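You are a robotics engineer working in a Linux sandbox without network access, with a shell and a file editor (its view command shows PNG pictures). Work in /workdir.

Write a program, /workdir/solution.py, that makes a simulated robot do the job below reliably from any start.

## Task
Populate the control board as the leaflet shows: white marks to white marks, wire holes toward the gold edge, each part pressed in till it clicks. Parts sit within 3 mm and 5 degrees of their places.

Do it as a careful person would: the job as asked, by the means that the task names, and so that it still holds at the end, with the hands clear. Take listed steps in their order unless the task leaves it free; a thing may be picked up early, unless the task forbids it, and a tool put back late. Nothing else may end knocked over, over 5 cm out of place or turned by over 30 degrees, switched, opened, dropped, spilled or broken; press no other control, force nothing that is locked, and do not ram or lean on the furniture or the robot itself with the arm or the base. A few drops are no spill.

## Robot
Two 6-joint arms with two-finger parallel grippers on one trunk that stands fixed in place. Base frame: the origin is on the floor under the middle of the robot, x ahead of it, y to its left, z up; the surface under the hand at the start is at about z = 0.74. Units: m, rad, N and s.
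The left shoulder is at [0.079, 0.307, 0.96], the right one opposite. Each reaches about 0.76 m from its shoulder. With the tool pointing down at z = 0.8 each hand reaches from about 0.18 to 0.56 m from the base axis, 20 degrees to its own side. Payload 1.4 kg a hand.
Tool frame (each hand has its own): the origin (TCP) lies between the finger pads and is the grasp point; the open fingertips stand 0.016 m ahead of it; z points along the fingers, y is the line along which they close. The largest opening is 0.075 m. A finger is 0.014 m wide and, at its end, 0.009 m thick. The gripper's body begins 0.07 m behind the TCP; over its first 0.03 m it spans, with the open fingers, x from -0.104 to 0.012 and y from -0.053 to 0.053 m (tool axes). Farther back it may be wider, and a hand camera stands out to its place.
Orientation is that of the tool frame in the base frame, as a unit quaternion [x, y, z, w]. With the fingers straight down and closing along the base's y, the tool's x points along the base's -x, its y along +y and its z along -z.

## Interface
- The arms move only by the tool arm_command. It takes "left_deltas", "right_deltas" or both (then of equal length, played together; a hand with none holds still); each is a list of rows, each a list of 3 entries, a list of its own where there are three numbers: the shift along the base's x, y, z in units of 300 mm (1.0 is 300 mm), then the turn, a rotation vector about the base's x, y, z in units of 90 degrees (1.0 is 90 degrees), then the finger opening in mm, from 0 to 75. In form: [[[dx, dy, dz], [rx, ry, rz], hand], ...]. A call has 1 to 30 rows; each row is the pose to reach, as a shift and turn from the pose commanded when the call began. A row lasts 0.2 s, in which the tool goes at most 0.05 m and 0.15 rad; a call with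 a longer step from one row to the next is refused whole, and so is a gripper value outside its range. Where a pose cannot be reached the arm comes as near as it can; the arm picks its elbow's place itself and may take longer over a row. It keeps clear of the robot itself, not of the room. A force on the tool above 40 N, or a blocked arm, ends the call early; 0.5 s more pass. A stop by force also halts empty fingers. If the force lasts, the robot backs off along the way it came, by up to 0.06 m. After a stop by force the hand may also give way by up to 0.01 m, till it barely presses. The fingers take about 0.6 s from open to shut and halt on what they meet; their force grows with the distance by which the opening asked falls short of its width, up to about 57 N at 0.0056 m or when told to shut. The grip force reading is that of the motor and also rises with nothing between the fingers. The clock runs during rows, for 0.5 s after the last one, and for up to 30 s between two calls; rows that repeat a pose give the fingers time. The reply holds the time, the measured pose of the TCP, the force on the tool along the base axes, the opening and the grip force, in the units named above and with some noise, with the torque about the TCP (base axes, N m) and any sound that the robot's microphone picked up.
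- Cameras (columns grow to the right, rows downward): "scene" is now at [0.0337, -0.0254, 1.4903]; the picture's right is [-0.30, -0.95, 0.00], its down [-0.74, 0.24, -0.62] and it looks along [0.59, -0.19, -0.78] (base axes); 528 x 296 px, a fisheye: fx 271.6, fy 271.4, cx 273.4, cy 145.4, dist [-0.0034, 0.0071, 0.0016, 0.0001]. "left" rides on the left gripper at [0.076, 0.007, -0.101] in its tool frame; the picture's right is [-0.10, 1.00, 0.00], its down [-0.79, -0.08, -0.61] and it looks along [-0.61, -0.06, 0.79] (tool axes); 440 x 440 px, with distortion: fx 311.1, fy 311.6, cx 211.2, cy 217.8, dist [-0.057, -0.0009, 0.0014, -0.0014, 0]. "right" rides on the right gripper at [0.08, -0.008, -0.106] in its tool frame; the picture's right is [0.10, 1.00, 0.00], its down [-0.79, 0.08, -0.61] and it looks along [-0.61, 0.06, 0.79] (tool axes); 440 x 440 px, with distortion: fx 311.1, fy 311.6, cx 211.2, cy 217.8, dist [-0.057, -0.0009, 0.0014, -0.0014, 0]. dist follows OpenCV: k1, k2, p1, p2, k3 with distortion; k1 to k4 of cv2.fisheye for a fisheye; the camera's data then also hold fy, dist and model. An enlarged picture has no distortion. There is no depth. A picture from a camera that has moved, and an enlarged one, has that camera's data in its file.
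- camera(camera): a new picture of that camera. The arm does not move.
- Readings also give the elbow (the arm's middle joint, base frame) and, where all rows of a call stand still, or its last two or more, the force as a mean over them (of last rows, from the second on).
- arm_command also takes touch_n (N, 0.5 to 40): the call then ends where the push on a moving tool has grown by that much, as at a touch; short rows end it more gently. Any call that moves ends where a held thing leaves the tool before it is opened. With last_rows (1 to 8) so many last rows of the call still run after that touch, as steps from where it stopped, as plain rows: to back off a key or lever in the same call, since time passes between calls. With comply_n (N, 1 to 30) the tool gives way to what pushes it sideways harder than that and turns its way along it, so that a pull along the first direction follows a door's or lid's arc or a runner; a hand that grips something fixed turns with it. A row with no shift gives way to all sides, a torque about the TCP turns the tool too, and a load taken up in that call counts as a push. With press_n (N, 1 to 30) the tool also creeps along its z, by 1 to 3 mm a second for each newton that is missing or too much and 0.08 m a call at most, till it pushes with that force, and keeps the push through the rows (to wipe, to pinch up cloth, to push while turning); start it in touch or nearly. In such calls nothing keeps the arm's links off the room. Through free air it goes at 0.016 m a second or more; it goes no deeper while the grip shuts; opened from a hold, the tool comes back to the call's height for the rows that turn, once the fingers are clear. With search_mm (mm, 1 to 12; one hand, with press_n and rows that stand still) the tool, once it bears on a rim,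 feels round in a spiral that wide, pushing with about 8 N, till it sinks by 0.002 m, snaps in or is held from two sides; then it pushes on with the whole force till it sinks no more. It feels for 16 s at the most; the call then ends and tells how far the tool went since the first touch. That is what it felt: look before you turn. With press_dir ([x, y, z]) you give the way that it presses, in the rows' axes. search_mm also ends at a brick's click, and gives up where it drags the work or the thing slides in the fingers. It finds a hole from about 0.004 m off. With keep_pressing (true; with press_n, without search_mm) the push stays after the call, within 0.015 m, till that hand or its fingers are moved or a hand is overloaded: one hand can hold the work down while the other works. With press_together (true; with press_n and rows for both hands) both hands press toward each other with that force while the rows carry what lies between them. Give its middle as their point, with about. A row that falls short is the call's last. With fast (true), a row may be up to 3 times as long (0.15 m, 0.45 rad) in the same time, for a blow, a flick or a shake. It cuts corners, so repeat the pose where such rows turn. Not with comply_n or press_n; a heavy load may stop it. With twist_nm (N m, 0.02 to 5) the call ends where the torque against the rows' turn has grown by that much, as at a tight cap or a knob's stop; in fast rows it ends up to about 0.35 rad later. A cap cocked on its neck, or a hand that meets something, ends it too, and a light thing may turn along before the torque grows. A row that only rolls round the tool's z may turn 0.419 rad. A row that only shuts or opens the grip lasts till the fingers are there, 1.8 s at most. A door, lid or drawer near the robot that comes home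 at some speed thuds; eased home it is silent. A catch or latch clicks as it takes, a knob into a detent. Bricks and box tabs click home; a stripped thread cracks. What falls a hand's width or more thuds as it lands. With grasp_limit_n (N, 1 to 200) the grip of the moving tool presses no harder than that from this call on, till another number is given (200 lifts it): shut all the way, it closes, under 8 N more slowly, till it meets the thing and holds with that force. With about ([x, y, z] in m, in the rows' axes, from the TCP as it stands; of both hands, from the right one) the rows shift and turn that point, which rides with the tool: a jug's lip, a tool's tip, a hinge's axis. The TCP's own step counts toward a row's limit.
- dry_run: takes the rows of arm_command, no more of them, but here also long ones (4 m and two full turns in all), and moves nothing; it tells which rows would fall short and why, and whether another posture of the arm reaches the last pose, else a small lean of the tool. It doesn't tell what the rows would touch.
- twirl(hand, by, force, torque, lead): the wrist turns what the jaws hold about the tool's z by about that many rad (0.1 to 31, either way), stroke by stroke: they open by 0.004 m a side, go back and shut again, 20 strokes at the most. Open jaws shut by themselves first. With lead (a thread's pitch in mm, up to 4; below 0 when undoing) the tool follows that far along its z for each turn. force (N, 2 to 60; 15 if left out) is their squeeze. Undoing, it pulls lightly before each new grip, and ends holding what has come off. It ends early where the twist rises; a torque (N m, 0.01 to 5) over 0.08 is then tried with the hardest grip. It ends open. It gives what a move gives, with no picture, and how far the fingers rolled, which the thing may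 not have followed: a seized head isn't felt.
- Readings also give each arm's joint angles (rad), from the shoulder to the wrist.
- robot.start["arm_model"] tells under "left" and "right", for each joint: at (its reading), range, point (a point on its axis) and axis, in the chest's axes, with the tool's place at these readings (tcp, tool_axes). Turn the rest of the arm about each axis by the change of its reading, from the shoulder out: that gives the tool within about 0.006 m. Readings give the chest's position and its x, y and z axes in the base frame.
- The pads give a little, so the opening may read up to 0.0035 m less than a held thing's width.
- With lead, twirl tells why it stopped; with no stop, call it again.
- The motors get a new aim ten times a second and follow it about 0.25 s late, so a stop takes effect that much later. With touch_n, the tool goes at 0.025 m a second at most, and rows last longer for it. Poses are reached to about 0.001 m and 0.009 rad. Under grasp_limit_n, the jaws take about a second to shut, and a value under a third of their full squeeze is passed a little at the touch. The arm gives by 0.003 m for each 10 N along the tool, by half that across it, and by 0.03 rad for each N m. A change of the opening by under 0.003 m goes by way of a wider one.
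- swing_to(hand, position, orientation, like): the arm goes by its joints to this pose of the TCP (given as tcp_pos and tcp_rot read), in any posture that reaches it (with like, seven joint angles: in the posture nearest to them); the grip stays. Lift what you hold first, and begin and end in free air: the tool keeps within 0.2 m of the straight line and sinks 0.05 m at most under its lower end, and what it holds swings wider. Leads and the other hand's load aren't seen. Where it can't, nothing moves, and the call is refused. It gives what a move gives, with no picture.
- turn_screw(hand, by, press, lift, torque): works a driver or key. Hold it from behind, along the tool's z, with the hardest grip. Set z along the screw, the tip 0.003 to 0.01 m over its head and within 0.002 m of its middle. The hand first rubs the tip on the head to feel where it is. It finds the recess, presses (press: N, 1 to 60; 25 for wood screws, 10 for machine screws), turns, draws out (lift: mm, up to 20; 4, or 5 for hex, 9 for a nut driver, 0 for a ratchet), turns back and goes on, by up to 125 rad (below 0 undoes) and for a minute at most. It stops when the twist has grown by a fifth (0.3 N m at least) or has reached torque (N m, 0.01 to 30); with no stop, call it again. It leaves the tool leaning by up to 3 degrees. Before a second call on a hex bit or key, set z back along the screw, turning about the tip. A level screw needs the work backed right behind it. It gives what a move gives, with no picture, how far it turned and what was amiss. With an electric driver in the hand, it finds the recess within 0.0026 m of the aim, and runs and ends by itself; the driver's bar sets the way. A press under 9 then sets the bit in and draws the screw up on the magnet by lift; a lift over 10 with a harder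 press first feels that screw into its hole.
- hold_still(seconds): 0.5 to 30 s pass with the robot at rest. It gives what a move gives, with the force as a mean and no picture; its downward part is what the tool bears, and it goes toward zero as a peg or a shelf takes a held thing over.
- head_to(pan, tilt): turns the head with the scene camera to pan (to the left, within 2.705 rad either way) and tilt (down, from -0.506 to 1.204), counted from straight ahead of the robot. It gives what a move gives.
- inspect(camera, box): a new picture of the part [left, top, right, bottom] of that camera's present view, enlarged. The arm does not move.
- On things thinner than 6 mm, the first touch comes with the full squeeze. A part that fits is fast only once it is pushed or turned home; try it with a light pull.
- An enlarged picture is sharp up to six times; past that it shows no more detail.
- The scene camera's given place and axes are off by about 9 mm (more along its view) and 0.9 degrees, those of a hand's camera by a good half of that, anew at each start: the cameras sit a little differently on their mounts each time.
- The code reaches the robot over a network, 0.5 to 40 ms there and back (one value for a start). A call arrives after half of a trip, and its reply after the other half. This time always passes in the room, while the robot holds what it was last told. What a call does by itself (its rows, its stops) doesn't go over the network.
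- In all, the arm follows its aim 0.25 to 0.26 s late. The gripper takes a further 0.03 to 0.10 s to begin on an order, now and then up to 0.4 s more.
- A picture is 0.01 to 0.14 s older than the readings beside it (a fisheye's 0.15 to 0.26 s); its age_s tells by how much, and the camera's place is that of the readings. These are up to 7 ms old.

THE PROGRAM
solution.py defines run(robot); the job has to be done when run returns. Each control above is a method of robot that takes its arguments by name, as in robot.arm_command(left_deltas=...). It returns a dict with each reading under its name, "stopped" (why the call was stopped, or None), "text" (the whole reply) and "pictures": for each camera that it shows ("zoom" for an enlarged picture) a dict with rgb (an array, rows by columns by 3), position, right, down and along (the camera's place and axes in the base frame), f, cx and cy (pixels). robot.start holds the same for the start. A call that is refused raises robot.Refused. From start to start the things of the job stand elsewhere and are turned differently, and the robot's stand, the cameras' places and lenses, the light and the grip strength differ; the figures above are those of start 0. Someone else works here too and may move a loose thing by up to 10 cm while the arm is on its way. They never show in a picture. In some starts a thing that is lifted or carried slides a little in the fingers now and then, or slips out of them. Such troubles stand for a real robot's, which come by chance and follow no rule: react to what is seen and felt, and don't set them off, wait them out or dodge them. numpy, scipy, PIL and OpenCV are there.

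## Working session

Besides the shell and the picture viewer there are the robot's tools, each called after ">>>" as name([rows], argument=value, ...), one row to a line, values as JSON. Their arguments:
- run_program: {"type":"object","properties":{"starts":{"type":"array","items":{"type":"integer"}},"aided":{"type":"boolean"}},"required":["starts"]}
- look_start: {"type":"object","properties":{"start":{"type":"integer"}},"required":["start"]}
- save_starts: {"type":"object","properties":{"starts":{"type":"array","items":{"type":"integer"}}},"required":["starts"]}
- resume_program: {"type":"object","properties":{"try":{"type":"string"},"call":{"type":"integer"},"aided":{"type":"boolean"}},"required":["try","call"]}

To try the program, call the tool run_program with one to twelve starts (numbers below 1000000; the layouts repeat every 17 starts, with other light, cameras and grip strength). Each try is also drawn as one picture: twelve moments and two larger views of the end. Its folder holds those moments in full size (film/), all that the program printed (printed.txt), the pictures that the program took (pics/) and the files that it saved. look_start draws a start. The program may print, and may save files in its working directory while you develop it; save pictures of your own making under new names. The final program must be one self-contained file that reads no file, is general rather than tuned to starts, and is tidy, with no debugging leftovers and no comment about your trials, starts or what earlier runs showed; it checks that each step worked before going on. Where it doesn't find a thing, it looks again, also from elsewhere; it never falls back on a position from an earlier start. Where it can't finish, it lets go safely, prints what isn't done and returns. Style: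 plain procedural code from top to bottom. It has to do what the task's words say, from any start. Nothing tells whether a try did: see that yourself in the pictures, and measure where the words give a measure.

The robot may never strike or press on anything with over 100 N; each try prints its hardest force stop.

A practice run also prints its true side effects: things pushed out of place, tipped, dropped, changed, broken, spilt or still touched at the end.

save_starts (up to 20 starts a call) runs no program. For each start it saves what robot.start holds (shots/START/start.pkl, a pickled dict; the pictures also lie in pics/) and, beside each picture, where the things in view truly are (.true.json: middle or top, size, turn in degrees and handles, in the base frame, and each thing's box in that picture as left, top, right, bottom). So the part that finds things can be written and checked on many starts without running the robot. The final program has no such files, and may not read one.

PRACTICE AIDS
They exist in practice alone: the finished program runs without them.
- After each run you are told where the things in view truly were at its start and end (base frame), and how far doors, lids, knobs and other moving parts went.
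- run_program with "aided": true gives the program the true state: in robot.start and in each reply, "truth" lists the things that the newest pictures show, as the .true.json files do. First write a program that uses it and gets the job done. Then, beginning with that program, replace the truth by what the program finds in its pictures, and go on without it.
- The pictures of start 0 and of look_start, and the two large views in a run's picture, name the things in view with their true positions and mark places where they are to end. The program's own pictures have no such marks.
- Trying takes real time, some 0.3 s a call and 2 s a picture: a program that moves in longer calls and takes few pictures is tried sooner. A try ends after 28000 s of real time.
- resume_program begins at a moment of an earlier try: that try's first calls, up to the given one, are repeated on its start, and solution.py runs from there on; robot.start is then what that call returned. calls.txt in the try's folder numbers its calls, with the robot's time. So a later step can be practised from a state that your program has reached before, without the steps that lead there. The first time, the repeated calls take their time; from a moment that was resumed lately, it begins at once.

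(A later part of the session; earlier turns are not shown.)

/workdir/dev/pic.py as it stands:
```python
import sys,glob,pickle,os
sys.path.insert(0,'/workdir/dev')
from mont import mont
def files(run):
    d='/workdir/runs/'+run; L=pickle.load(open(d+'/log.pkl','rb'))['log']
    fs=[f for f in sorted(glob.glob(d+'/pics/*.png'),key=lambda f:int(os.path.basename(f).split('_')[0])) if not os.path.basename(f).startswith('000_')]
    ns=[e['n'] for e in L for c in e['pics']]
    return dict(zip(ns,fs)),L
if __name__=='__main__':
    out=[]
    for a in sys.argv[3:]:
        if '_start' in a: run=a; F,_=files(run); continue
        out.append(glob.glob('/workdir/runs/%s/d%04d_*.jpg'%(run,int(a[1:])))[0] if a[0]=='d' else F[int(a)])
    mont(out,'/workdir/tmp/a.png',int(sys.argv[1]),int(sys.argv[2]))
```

```bash
cd /workdir && cat src/70_seat.py src/24_shapes.py
```

```text
# ---------------------------------------------------------------- seating a part

def entry_height(name):
    """How far over its seat a part is clear of its socket."""
    return 0.0145 if name == "capacitor" else 0.0055 if kind(name) in ("chip", "relay") else 0.0075


def seating_pose(hand, goal):
    """The goal as it suits the held part best, or None if it can't be seated from this grasp."""
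    held = S[hand]["held"]
    poses = alike(held["name"], goal, False)
    if held["name"] in ROUND:
        twist = np.degrees(np.arctan2(held["grasp"][1, 1], held["grasp"][0, 1]))
        poses = poses @ turn(Z, -twist)
    leans = (0, 3, -3, 6, -6) if kind(held["name"]) == "fuse" else (0,)
    for lenience, lean in itertools.product((0, 0.002, 0.004), leans):
        tried = poses @ at(0, 0, 5) @ turn(Y, lean) @ at(0, 0, -5)
        costs = pose_costs(hand, raised(tried, lenience), held["grasp"][None], np.array([held["width"]]), True)[:, 0]
        if costs.min() < np.inf:
            return tried[costs.argmin()]
    return None


def pivot(hand, end):
    """Swing a fuse in the fingers till its blades stand at this angle: grip it lightly and wipe them on a wall."""
    held = S[hand]["held"]
    hinge, start = apply(inv(held["grasp"]), FUSE_TOP), blade_angle(held["grasp"])
    path, way, force = wipe(hand, start, end, hinge), np.sign(end - start), 1.5
    dbg("pivot", start=start, end=end, hinge=hinge * 1e3, ok=path is not None and np.degrees(np.arctan2(path[0][2, 0], -path[0][2, 2])), x=path is not None and apply(path[0], hinge) * 1e3)
    if path is None or not travel(hand, raised(path[0], 0.035)) or not holds(hand):
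        return
    dbg("board", ok=sight_near(hand, path[0][:3, 3] * 0.7))
    glide(hand, pose([-way * 0.004, 0, 0.01]) @ path[0])
    set_fingers(hand, 0, grasp_limit_n=1)
    settle(hand, pose(-way * 0.004 * X) @ path[0], 0.0015, 0.001, 3)
    marks = way * path[:, 0, 3]
    for _ in range(30):
        place = way * tool(hand)[0, 3]
        if place > marks[-1] + 0.0005 or force > 16 or not holds(hand):
            break
        step = np.clip(marks[-1] + 0.001 - place, 0.0012, 0.002)
        T = pose([way * (place + step), path[0][1, 3], np.interp(place - 0.001, marks, path[:, 2, 3])], path[0][:3, :3])
        push(hand, T, way * X, apply(T, hinge) - 0.015 * Z, force * way * X)
        force = max(0, force + 400 * (place + step - way * tool(hand)[0, 3]))
        dbg("   wipe", force=force, miss=gap(T, tool(hand))[3:] * 1e3, past=(way * tool(hand)[0, 3] - marks[-1]) * 1e3, felt=np.array(S["now"][hand + "_ft_force"]))
    ease(hand)
    glide(hand, pose([-way * 0.006, 0, 0.002]) @ tool(hand))
    set_fingers(hand, 0, grasp_limit_n=200)
    rise(hand, 0.02)
    held.update(grasp=held["grasp"] @ pose(hinge) @ turn(Y, start - end) @ pose(0.001 * Z - hinge), spreads=(0.2, 0.0015, 0.0015))
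    if holds(hand):
        measure_grasp(hand)
        dbg("pivoted", angle=blade_angle(held["grasp"]), tool=np.degrees(np.arctan2(tool(hand)[2, 0], -tool(hand)[2, 2])), hinge=apply(inv(held["grasp"]), FUSE_TOP) * 1e3)
        truth_check(hand, np.eye(4))


def line_up(hand, goal):
    """Set the held part on the mouth of its socket; gives the tool's pose for the seated part, or None."""
    held = S[hand]["held"]
    entry, middle = entry_height(held["name"]), apply(goal, SHAPES[held["name"]]["middle"])
    if not holds(hand) or not sight_near(hand, middle):
        return None
    measure_grasp(hand)
    truth_check(hand, goal)
    place = seating_pose(hand, goal)
    if place is None:
        return None
    T = place @ held["grasp"]
    for tolerance in np.linspace(0.0009, 0.0015, 7):
        settle(hand, raised(T, entry + 0.003), 0.001, 0.0015, 3)
        glide(hand, raised(T, entry - 0.003), 0.004, free=False)
        miss = apply(held_pose(hand), SHAPES[held["name"]]["middle"]) - middle
        if abs(miss[:2]).max() < tolerance + 0.0006:
            dbg("board", ok=sight_board(hand, middle * [0.8, 0.8, 0], 0.06))
            miss = apply(held_pose(hand), SHAPES[held["name"]]["middle"]) - middle
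        dbg("entered", miss=miss * 1e3, tilt=np.degrees(np.arctan2(T[2, 0], -T[2, 2])))
        if abs(miss[:2]).max() < tolerance or miss[2] < entry - 0.0025:
            truth_check(hand, goal)
            break
    return T if holds(hand) else None


def clicked():
    return S["clicks"] > 0


def press(hand, T, point, depth, most):
    """Push straight down at the point, ever harder, while the tool sinks by this depth to T or till something clicks."""
    for force in range(5, most + 1, 7):
        height = tool(hand)[2, 3] - T[2, 3]
        if clicked() or force > 12 and height > 0.6 * depth:
            break
        pushed = push(hand, raised(T, max(0, height - 0.003)), -Z, point, -force * Z)
        dbg("pressed", force=force, miss=gap(T, tool(hand)) * 1e3, felt=np.array(S["now"][hand + "_ft_force"]))
        if not pushed:
            break
    ease(hand)
    dbg("eased", miss=gap(T, tool(hand)) * 1e3, felt=np.array(S["now"][hand + "_ft_force"]))


def caught(hand):
    """Whether the held part sticks in its socket. It is tried sideways, as a pull would lift the whole board."""
    T, places = tool(hand), []
    for shift in (0.005, -0.005, 0):
        glide(hand, pose([shift, shift, 0]) @ T, 0.008, free=False)
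        places.append(tool(hand)[:2, 3])
    dbg("wiggle", travel=norm(places[0] - places[1]) * 1e3)
    return norm(places[0] - places[1]) < 0.0055


def insert(hand, goal):
    """Try to put the held part into its socket; tells whether it went in, though it may not have clicked."""
    held = S[hand]["held"]
    entry, middle = entry_height(held["name"]), apply(goal, SHAPES[held["name"]]["middle"])
    most = 19 if kind(held["name"]) in ("relay", "plug") else 12
    travel(hand, raised(goal @ held["grasp"], entry + 0.008))
    for x, y in ((0, 0), (0, 0), (1.5, 0), (-1.5, 0), (0, 1.5), (0, -1.5)):
        T = line_up(hand, at(x, y, 0) @ goal)
        if T is None:
            break
        press(hand, T, middle, entry, most)
        if clicked():
            return True
        if caught(hand):
            press(hand, T, middle, 1, most)
            return True
        truth_check(hand, goal)
        rise(hand, 0.01)
    return False


def stands_in_socket(hand, name, goal):
    """Whether the hand's camera shows the part in its socket, or upright on the socket's mouth."""
    body = SHAPES[name]
    middle = apply(goal, body["middle"])
    if not sight_near(hand, middle):
        return False
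    view = dict(zoom(hand, middle, body["radius"] + 0.015), table=S[hand]["table"])
    view["screens"] = screens(view["fingers"] + S["fixed"])
    score, T = locate(view, name, middle, 0.004, [raised(goal, 0.002)], np.diag([0.04, 0.04, 0.03, 0.001, 0.001, 0.002]) ** 2)
    miss = apply(T, body["middle"]) - middle
    dbg("stands", score=score, miss=miss * 1e3, turned=norm(gap(goal, T)[:3]) * 1e3, draw=(view, name, T))
    return score > 0.55 and norm(miss[:2]) < 0.004 and norm(gap(goal, T)[:3]) < 0.2


def press_home(hand, name, goal):
    """Press on a part that stands in its socket with the shut fingertips, till it clicks; tells whether it did."""
    top = top_of(name, goal)
    cost, T = fingertip_pose(hand, top, 0 * Z)
    if cost == np.inf:
        hand = OTHER[hand]
        cost, T = fingertip_pose(hand, top, 0 * Z)
        park(OTHER[hand])
    for _ in range(3):
        set_fingers(hand, 40)
        if clicked() or cost == np.inf or not travel(hand, raised(T, 0.03)) or not stands_in_socket(hand, name, goal):
            break
        dbg("thumb", cost=cost, tilt=np.degrees(np.arctan2(T[2, 0], -T[2, 2])))
        set_fingers(hand, 0, grasp_limit_n=200)
        settle(hand, raised(T, 0.01), 0.001, 0.0015, 3)
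        glide(hand, raised(T, 0.001), 0.004, free=False)
        press(hand, T, top, 1, 26)
        rise(hand, 0.03)
    return clicked()


def seat(hand, goal):
    """Try to seat the held part; tells whether it clicked. If not, the hand may still hold it."""
    name, S["clicks"] = S[hand]["held"]["name"], 0
    if not insert(hand, goal) and holds(hand):
        return False
    near = norm((held_pose(hand) - goal)[:2, 3]) < 0.01
    let_go(hand)
    rise(hand, 0.035)
    if near and not clicked():
        press_home(hand, name, goal)
    dbg("left", clicked=clicked())
    truth_check(hand, goal, name)
    return clicked()


# ---------------------------------------------------------------- the parts, the board and the fingers (mm)
# A part's origin is the middle of its underside as it sits on the board, with its length along y.

def chip(half, legs):
    return shape(block(both(7.06), both(half), (5.3, 10), "black", 0.4),
                 drum(0, half - 5.5, [(3.2, 10), (3.2, 10.1)], "mark"),
                 *(block((7.45 * s, 8.05 * s), both(legs), (0, 8.3), "any") for s in (1, -1)), by_area=0)


def relay(paint):
    return shape(block(both(10.5), both(14), (5.5, 29.5), paint, 1),
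                 *(block((5.6 * s, 6.4 * s), (y - 1.4, y + 1.4), (0, 5.5), "any") for s in (1, -1) for y in (-9, -3, 3, 9)))


def plug(paint, poles):
    half, rows = 2.54 * poles, 5.08 * (np.arange(poles) - (poles - 1) / 2)
    return shape(block(both(7.5), both(half + 1), (7, 22), paint, 1), block(both(5), both(half), (0, 8), paint, 0.6),
                 *(drum(2, y, [(1.8, 22), (1.8, 22.15)], "metal") for y in rows),
                 *(block((-7.65, -7.5), (y - 1.8, y + 1.8), (11, 17), "black") for y in rows))


def fuse(paint):
    return shape(block(both(2.75), both(9.5), (6.5, 20), paint, 1),
                 *(block(both(0.5), (2.35 * s, 7.45 * s), (0, 6.5), "metal") for s in (1, -1)))


def socket(paint, width, length, slot, reach, height):
    """Two end walls and bars between them, with bevelled slots that span slot in x and twice reach in y."""
    bars = [((slot[1], width), (1.2, 0)), ((-width, -slot[1]), (0, 1.2))] + [(both(slot[0]), (1.2, 1.2))] * (slot[0] > 0)
    return shape(block(both(width), (reach, length), (0, height), paint, 0, (0, 0, 1.2, 0), 1.6),
                 block(both(width), (-length, -reach), (0, height), paint, 0, (0, 0, 0, 1.2), 1.6),
                 *(block(x, both(reach), (0, height), paint, 0, bevel + (0, 0), 1.6) for x, bevel in bars))


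def finger(s):
    """The finger on the side s of the tool's y, as it looks when the gripper is shut."""
    tip = [(x, y * s, z) for z, thick, back in ((15.5, 2.4, -6), (-10, 6.5, -30)) for x in (5.7, back) for y in (0, thick)]
    root = [(x, y * s, z) for z, inner, thick, back in ((-10, 0, 6.5, -30), (-52, 2.5, 22, -70), (-62, 3, 23, -95))
            for x in (5.7, back) for y in (inner, thick)]
    return shape((np.array(tip), "black", 0), (np.array(root), "black", 0))


def bolted(x, y):
    return block((x - 11.5, x + 11.5), (y - 11.5, y + 11.5), (-16, -13), "any"), drum(x, y, [(5, -13), (5, -9)], "any")


SHAPES = {
    "long chip": chip(26, 25), "short chip": chip(18.4, 17.25),
    "capacitor": shape(drum(0, 0, [(7.5, 0), (9, 1.5), (9, 34.4)], "blue"),
                       drum(0, 0, [(9.1, 34.4), (9.1, 43), (8.3, 45), (6.3, 46)], "white"),
                       drum(0, 0, [(6, 46), (6, 46.1)], "blue"), drum(0, 0, [(4.5, 46.1), (4.5, 46.2)], "metal")),
    "black relay": relay("black"), "orange relay": relay("orange"),
    "red fuse": fuse("red"), "yellow fuse": fuse("yellow"), "purple fuse": fuse("purple"),
    "grey plug": plug("grey", 4), "green plug": plug("green", 6),
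    "spacer": shape(drum(0, 0, [(6, 0), (6, 8.7)], "white"), drum(0, 0, [(6, 8.7), (6, 21.8)], "white"),
                    drum(0, 0, [(2.5, 21.8), (2.5, 26.8), (1.4, 28.7)], "white")),
    "display": shape(block(both(16), both(50), (0, 1.4), "blue"), block(both(14), both(31), (1.4, 10.6), "black", 0.5),
                     block(both(9), both(27), (10.6, 10.7), "lime"),
                     *(drum(0, y, [(3, 1.4), (3, 1.5)], "any") for y in both(42))),
    "U1": socket("grey", 11.5, 28.4, (6.67, 8.57), 25.3, 6), "U2": socket("grey", 11.5, 20.8, (6.67, 8.57), 17.7, 6),
    "K": socket("white", 11.1, 14.6, (5.05, 7), 11, 7), "F": socket("black", 5, 11.5, (0, 1), 7.95, 8),
    "J4": socket("grey", 7.95, 13.1, (0, 5.4), 10.57, 8), "J6": socket("green", 7.95, 18.2, (0, 5.4), 15.65, 8),
    "C": shape(block(both(4), both(23.5), (0, 2), "black"),
               block(both(7), (23.5, 27), (0, 16), "black", 0, (0, 0, 1.7, 0), 2.7),
               block(both(7), (-27, -23.5), (0, 16), "white", 0, (0, 0, 0, 1.7), 2.7),
               *(block((9.4 * s, 12 * s), y, (0, 15), "any", 0, (1.7 * (s > 0), 1.7 * (s < 0), 0, 0), 2.3)
                 for s in (1, -1) for y in ((12, 19), (-19, -12)))),
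    "pin": shape(drum(0, 0, [(2.5, 0), (2.5, 5.8), (1.4, 7.9)], "any")),
    "finger +": finger(1), "finger -": finger(-1),
    "frame": shape(block(both(86), both(126), (-16, 0), "any"), *bolted(0, 145), *bolted(0, -145),
                   *(block((85.5 * s, 93.5 * s), both(133.5), (-16, 3), "any") for s in (1, -1)),
                   *(block(both(93.5), (125.5 * s, 133.5 * s), (-16, 3), "any") for s in (1, -1)), grain=5),
    "capacitor rack": shape(block(both(16), both(70), (-16, 0), "black"), *bolted(27, 0), *bolted(-27, 0), grain=3),
    "fuse rack": shape(block(both(13), both(70), (-16, -12), "black"), *bolted(24, 0), *bolted(-24, 0),
                       *(block(both(5), (y - 11.5, y + 11.5), (-12, -4), "black") for y in (-50, 0, 50)), grain=3),
    "leaflet": shape(*(block((x - 3, 160), both(213), (-16, 1.75 * x + 8), "any") for x in range(0, 150, 10)), grain=99),
    "trunk": shape(block((-200, 164), both(428), (500, 858), "any"), grain=999),
}
```

```bash
cd /workdir && cat dev/plan1.py | head -30; cat dev/at.py; cat dev/fall1.py; cat dev/ed.py
```

```text
exec(open('/workdir/dev/col2.py').read().split("if __name__")[0])
import time
def reachable(h,T): return True
def dbg(*a,**k): print(*a,k)
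def world(s):
    S['base']=SV[s]['B']
    for h in SIDE: S[h]=dict(base=S['base'],offsets=np.zeros(6),opening=30,held=None)
    V=[viewof(w,w['T']) for w in SV[s]['views']]; W=stitched(V[1:9])
    S['fixed']=[dict(name='frame',T=np.eye(4)),dict(name='leaflet',T=find_leaflet(W)),dict(name='capacitor rack',T=at(40,-280,0)),dict(name='fuse rack',T=at(-65,-280,0))]
    f='/workdir/tmp/loose%d.pkl'%s
    if not os.path.exists(f): S['loose']=[]; pickle.dump(survey(W,[j[0] for j in JOB]),open(f,'wb'))
    S['loose']=pickle.load(open(f,'rb'))
def tilt(T): return np.degrees(np.arctan2(T[2,0],-T[2,2]))
if __name__=='__main__':
  for s in map(int,sys.argv[1:]):
    world(s); out=[]; t0=time.time()
    for name,sock,seat in JOB:
        goal=SOCKETS[sock][1]@seat; best=None
        for th in [t for t in S['loose'] if t['name']==name]:
            r=grasp_choices(th,goal)
            if r and (best is None or r[0][0]<best[0][0]): best=(r[0][0],),th,r[0][1:]
        if best is None: th=[t for t in S['loose'] if t['name']==name][0]; out.append(sock+':NONE')
        else:
            c,th,(h,T,w)=best; map_heights(th); G=inv(th['T'])@T
            d=seating_costs(h,name,goal,G[None],np.array([w]))[0]
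            
            if c[0]>2 or name=='capacitor': out.append('%s:%s%.0f/w%.0f/%.1f%s'%(sock.replace(' ',''),h[0],tilt(T),w*1e3,c[0],'' if d<=c[0] else '*'))
        S['loose']=[t for t in S['loose'] if t is not th]; S['fixed'].append(dict(name=name,T=goal))
    print(s,'%.0fs'%(time.time()-t0),' '.join(out),flush=True)
exec(open('/workdir/dev/vis.py').read())
from pic import files
def dbg(*a,**k):
    k.pop('draw',None); print(*a,{n:(np.round(v,2) if not isinstance(v,(str,list)) else v) for n,v in k.items()})
_C={}
def state(run,n):
    """S as it was at call n (fixed: furniture and the parts seated before), and the view of that call"""
    if run not in _C:
        d=pickle.load(open('/workdir/runs/%s/log.pkl'%run,'rb')); _C.clear(); _C[run]=d,files(run)[0],[l.split() for l in open('/workdir/runs/%s/dbg.txt'%run)]
    d,F,D=_C[run]; L=d['log']; e=L[n-1]
    S.clear(); S.update(pickle.loads(d['S']))
    S['now']=[x for x in L[:n] if 'left_tcp_pos' in x][-1]
    for h in SIDE: S[h].update(e['arms'][h])
    done=sum(1 for l in D if l[1]=='=====' and int(l[0])<n)-1
    goals=[SOCKETS[s][1]@p for _,s,p in JOB[:max(done,0)]]
    S['fixed']=[t for t in S['fixed'] if kind(t['name']) not in RESTS or any(np.allclose(t['T'],g) for g in goals)]
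    S['steps']=JOB[max(done,0):]; S['loose']=[]; map_heights()
    return view_of(run,n)
def view_of(run,n):
    d,F,D=_C[run]; e=d['log'][n-1]
    if n not in F: return None
    cam=e['args']['camera']; p=e['pics'].get('zoom') or e['pics'][cam]
    v={'rgb':np.ascontiguousarray(cv2.imread(F[n])[...,::-1]),'f':p['f'],'c':np.array([p['cx'],p['cy']])}
    if cam=='scene': v['T']=e['scene']
    else: v.update(T=tool(cam)@S[cam]['mount'],fingers=fingers(cam),table=S[cam].get('table'))
    return v
def truth_at(run,n):
    B=np.r_[np.round((-S['base'][:2,3]-[0.34,0.02])/0.05)*0.05+[0.34,0.02],0.756]
    return [dict(t,m=np.array(t['centre'])-B) for t in _C[run][0]['log'][n-1].get('truth',[])]
def events(pattern,tag):
    for d in sorted(glob.glob('/workdir/runs/'+pattern)):
        if os.path.exists(d+'/dbg.txt'):
            for l in open(d+'/dbg.txt'):
                w=l.split()
                if w[1]==tag: yield os.path.basename(d),int(w[0]),l
exec(open('/workdir/dev/at.py').read())
import re,time
ims=[]
for pat in sys.argv[1:]:
  for run,n,l in events(pat,'closer'):
    name=l.split('closer ')[1].split(' score')[0]; v=state(run,n); v['screens']=screens(v['fingers']+S['fixed'])
    p=on_plane(v,np.array([v['rgb'].shape[1::-1]])/2,float(l.split('at=[')[1].split(']')[0].split()[2])/1e3)[0]
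    t0=time.time(); sc,T=locate_fallen(v,name,p); m=apply(T,SHAPES[name]['middle'])
    t=min(truth_at(run,n),key=lambda t:norm(t['m']-m),default=None)
    print(len(ims),run,n,name,'%.2f'%sc,'up',np.round(T[2,:3],1),'tilt %.0f'%np.degrees(np.arccos(T[2,2])),t and (t['name'][-8:],np.round((t['m']-m)*1e3,1),t.get('tilt')),'%.0fs'%(time.time()-t0),flush=True)
    ims.append(draw(v,[(SHAPES[name],T)],1))
mont(ims,'/workdir/tmp/a.png',min(6,len(ims)),300)
def sub(p,*pairs):
    p='/workdir/'+p; s=open(p).read()
    for a,b in pairs:
        assert s.count(a)==1,(p,a,s.count(a))
        s=s.replace(a,b)
    open(p,'w').write(s)
def between(p,a,b,new):
    p='/workdir/'+p; s=open(p).read(); i=s.index(a); j=s.index(b,i) if b else len(s)
    open(p,'w').write(s[:i]+new+s[j:])
```

```bash
cd /workdir && cat src/22_solids.py | sed -n 1,141p
```

```text
# ---------------------------------------------------------------- shapes made of convex solids (sizes in mm)

def block(x, y, z, paint, soft=0, bevel=(0, 0, 0, 0), depth=0):
    """A box between the limits x, y, z with edges rounded by soft; its top is drawn in by bevel (-x, +x, -y, +y)."""
    x, y, z = (np.add(sorted(limits), [soft, -soft]) for limits in (x, y, z))
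    points = [(a, b, c) for a in x for b in y for c in (z[0], z[1] - depth)]
    points += [(a, b, z[1]) for a in x + [bevel[0], -bevel[1]] for b in y + [bevel[2], -bevel[3]]]
    return np.array(points), paint, soft


def drum(x, y, rings, paint, soft=0):
    """An upright solid of revolution from (radius, height) pairs."""
    angles = np.arange(24) * np.pi / 12
    return np.array([(x + r * np.cos(a), y + r * np.sin(a), z) for r, z in rings for a in angles]), paint, soft


def both(half):
    return -half, half


def shape(*solids, grain=1.3, by_area=0.4):
    """Sample the solids' edges (point, direction, the two faces' normals) and faces (point, normal).

    With by_area 0 a small mark counts as much as any other paint when the shape is looked for.
    """
    planes, edges, softs, faces, paints = [], [], [], [], []
    chance = np.random.default_rng(0)
    for points, paint, soft in solids:
        hull = ConvexHull(points)
        sides, side = np.unique(np.round(hull.equations, 5) + 0.0, axis=0, return_inverse=True)
        planes.append((sides - [0, 0, 0, 0.7 * soft]) * [1, 1, 1, 0.001])
        for i, corners in enumerate(points[hull.simplices]):
            for k, j in enumerate(hull.neighbors[i]):
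                a, b = np.delete(corners, k, 0)
                count = round(norm(b - a) / grain + 0.3 * (len(sides) > 20)) if side[i] < side[j] else 0
                edges += [(a + (b - a) * (n + 0.5) / count, (b - a) / norm(b - a), *sides[side[[i, j]], :3])
                          for n in range(count)]
                softs += [soft] * count
            area = norm(np.cross(corners[1] - corners[0], corners[2] - corners[0])) / 2
            normal = sides[side[i], :3]
            for weights in chance.dirichlet([1, 1, 1], int(area / (1.5 * grain) ** 2 + chance.random())):
                faces.append((weights @ corners + soft * normal, normal))
                paints.append(paint)
    faces = np.reshape(faces, (-1, 2, 3)) * [[0.001], [1]]
    bare = np.all([((faces[:, 0] + 5e-5 * faces[:, 1]) @ p[:, :3].T + p[:, 3]).max(1) > 0 for p in planes], 0)
    hulls = [(points + soft * np.sign(points - points.mean(0))) / 1000 for points, _, soft in solids]
    corners = np.vstack(hulls)
    return {"planes": [p for p, hull in zip(planes, hulls) if np.ptp(hull, axis=0).min() > 0.0009], "hulls": hulls,
            "edges": np.reshape(edges, (-1, 4, 3)) * [[0.001], [1], [1], [1]], "soft": np.array(softs) / 1000,
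            "faces": faces[bare], "paints": np.array(paints)[bare], "by area": by_area, "corners": corners,
            "middle": (corners.min(0) + corners.max(0)) / 2, "radius": norm(np.ptp(corners, axis=0)) / 2}


def hides(body, T, eye, points, margin):
    """Which points the body at T, swollen by margin, hides from the eye."""
    eye, points, hidden = apply(inv(T), eye), apply(inv(T), points), np.zeros(len(points), bool)
    for planes in body["planes"]:
        near = planes[:, :3] @ eye + planes[:, 3] - margin
        far = planes[:, :3] @ points.T + planes[:, 3:] - margin
        front = near > 0
        if front.any() and (far[front].max(0) < 0).any():
            t = near[:, None] / (near[:, None] - far + 1e-12)
            enter = np.where(far[front] < 0, t[front], 2).max(0)
            hidden |= enter < np.where(far[~front] > 0, t[~front], 1).min(0, initial=1)
    return hidden


def in_sight(view, body, T, points):
    eye, pixels = view["T"][:3, 3], project(view, points)
    clear = ((pixels > 4) & (pixels < np.array(view["rgb"].shape[1::-1]) - 5)).all(1) & ((points - eye) @ view["T"][:3, 2] > 0)
    for other, place, margin in [(body, T, -0.00015)] + view.get("screens", []):
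        if clear.any():
            clear[clear] = ~hides(other, place, eye, points[clear], margin)
    return clear


def outline(view, body, T, most=400):
    """The visible points on the creases and the silhouette of the body at T, with the edges' normals in the picture."""
    point, along, a, b = body["edges"].transpose(1, 0, 2)
    ray = apply(inv(T), view["T"][:3, 3]) - point
    lean_a, lean_b = (a * ray).sum(1, keepdims=True), (b * ray).sum(1, keepdims=True)
    rim = lean_a * lean_b < 0
    crease = (np.minimum(lean_a, lean_b) > 0.1 * norm(ray)[:, None]) & ((a * b).sum(1, keepdims=True) < 0.92)
    keep = np.flatnonzero(rim | crease)
    keep = keep[::1 + len(keep) // most]
    bulge = np.where(rim, a * abs(lean_b) + b * abs(lean_a), a + b)[keep]
    points = apply(T, point[keep] + bulge / norm(bulge)[:, None] * body["soft"][keep, None])
    clear = in_sight(view, body, T, points)
    points = points[clear]
    way = project(view, points + 1e-4 * along[keep][clear] @ T[:3, :3].T) - project(view, points)
    return points, way[:, ::-1] * [1, -1] / (norm(way)[:, None] + 1e-12), keep[clear]


# ---------------------------------------------------------------- fitting shapes to pictures

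def softened(view, step):
    """The picture's tones, blurred for samples that lie step pixels apart."""
    tones = view.setdefault("tones", {})
    if step not in tones:
        tones[step] = cv2.GaussianBlur(16 * np.sqrt(np.float32(view["rgb"]) + 6), (0, 0), 0.7 * step)
    return tones[step]


def edges_near(view, pixels, normals, step):
    """The offsets (pixels) and the strengths (0 to 1) of the edges that cross each normal."""
    offsets = np.arange(-9, 10) * step
    places = (pixels[:, None, None] + offsets[:, None, None] * normals[:, None, None]
              + step * np.array([-3, -1.5, 0, 1.5, 3])[:, None] * (normals[:, ::-1] * [1, -1])[:, None, None])
    places = np.float32(places).reshape(len(pixels), -1, 2)
    profile = cv2.remap(softened(view, step), places, None, cv2.INTER_LINEAR, borderMode=cv2.BORDER_REPLICATE)
    profile = profile.reshape(len(pixels), len(offsets), -1, 3).mean(2)
    slope = norm(profile[:, 2:] - profile[:, :-2])
    before, here, after = slope[:, :-2], slope[:, 1:-1], slope[:, 2:]
    peak = (here > before) & (here >= after)
    fine = np.where(peak, (before - after) / (2 * (before + after - 2 * here) - 1e-9), 0)
    return offsets[2:-2] + step * fine, peak * here ** 2 / (here ** 2 + 5.0 ** 2)


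def fit_shape(view, body, T, doubt, steps=(4, 2, 1, 1), prior=None):
    """Move the body from T till its edges lie on those of the picture; doubt is the covariance about the prior.

    Gives its pose, the covariance, and the share of its visible edges that the picture bears out.
    """
    prior, weight = T if prior is None else prior, np.linalg.inv(doubt)
    for step in steps:
        points, normals, _ = outline(view, body, T)
        if len(points) < 12:
            return T, doubt, 0
        offsets, strengths = edges_near(view, project(view, points), normals, step)
        J = (normals[:, :, None] * pixel_slopes(view, points, T[:3, 3])).sum(1)
        d, start, share = np.zeros(6), gap(prior, T), min(1, 40 / len(points))
        for width in step * np.array([3, 2.5, 2, 1.5, 1.2, 1, 0.8, 0.8]):
            miss = offsets - (J @ d)[:, None]
            like = strengths * np.exp(-0.5 * (miss / width) ** 2)
            trust = share * like * like.max(1, keepdims=True) / (like.sum(1, keepdims=True) + 0.05) / (0.8 * step) ** 2
            H = J.T @ (J * trust.sum(1, keepdims=True)) + weight
            d = d + np.linalg.solve(H, J.T @ (trust * miss).sum(1) - weight @ (start + d))
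        T = nudge(T, d)
    return T, np.linalg.inv(H), (strengths * np.exp(-0.5 * (miss / (1.5 * step)) ** 2)).max(1).mean()
```

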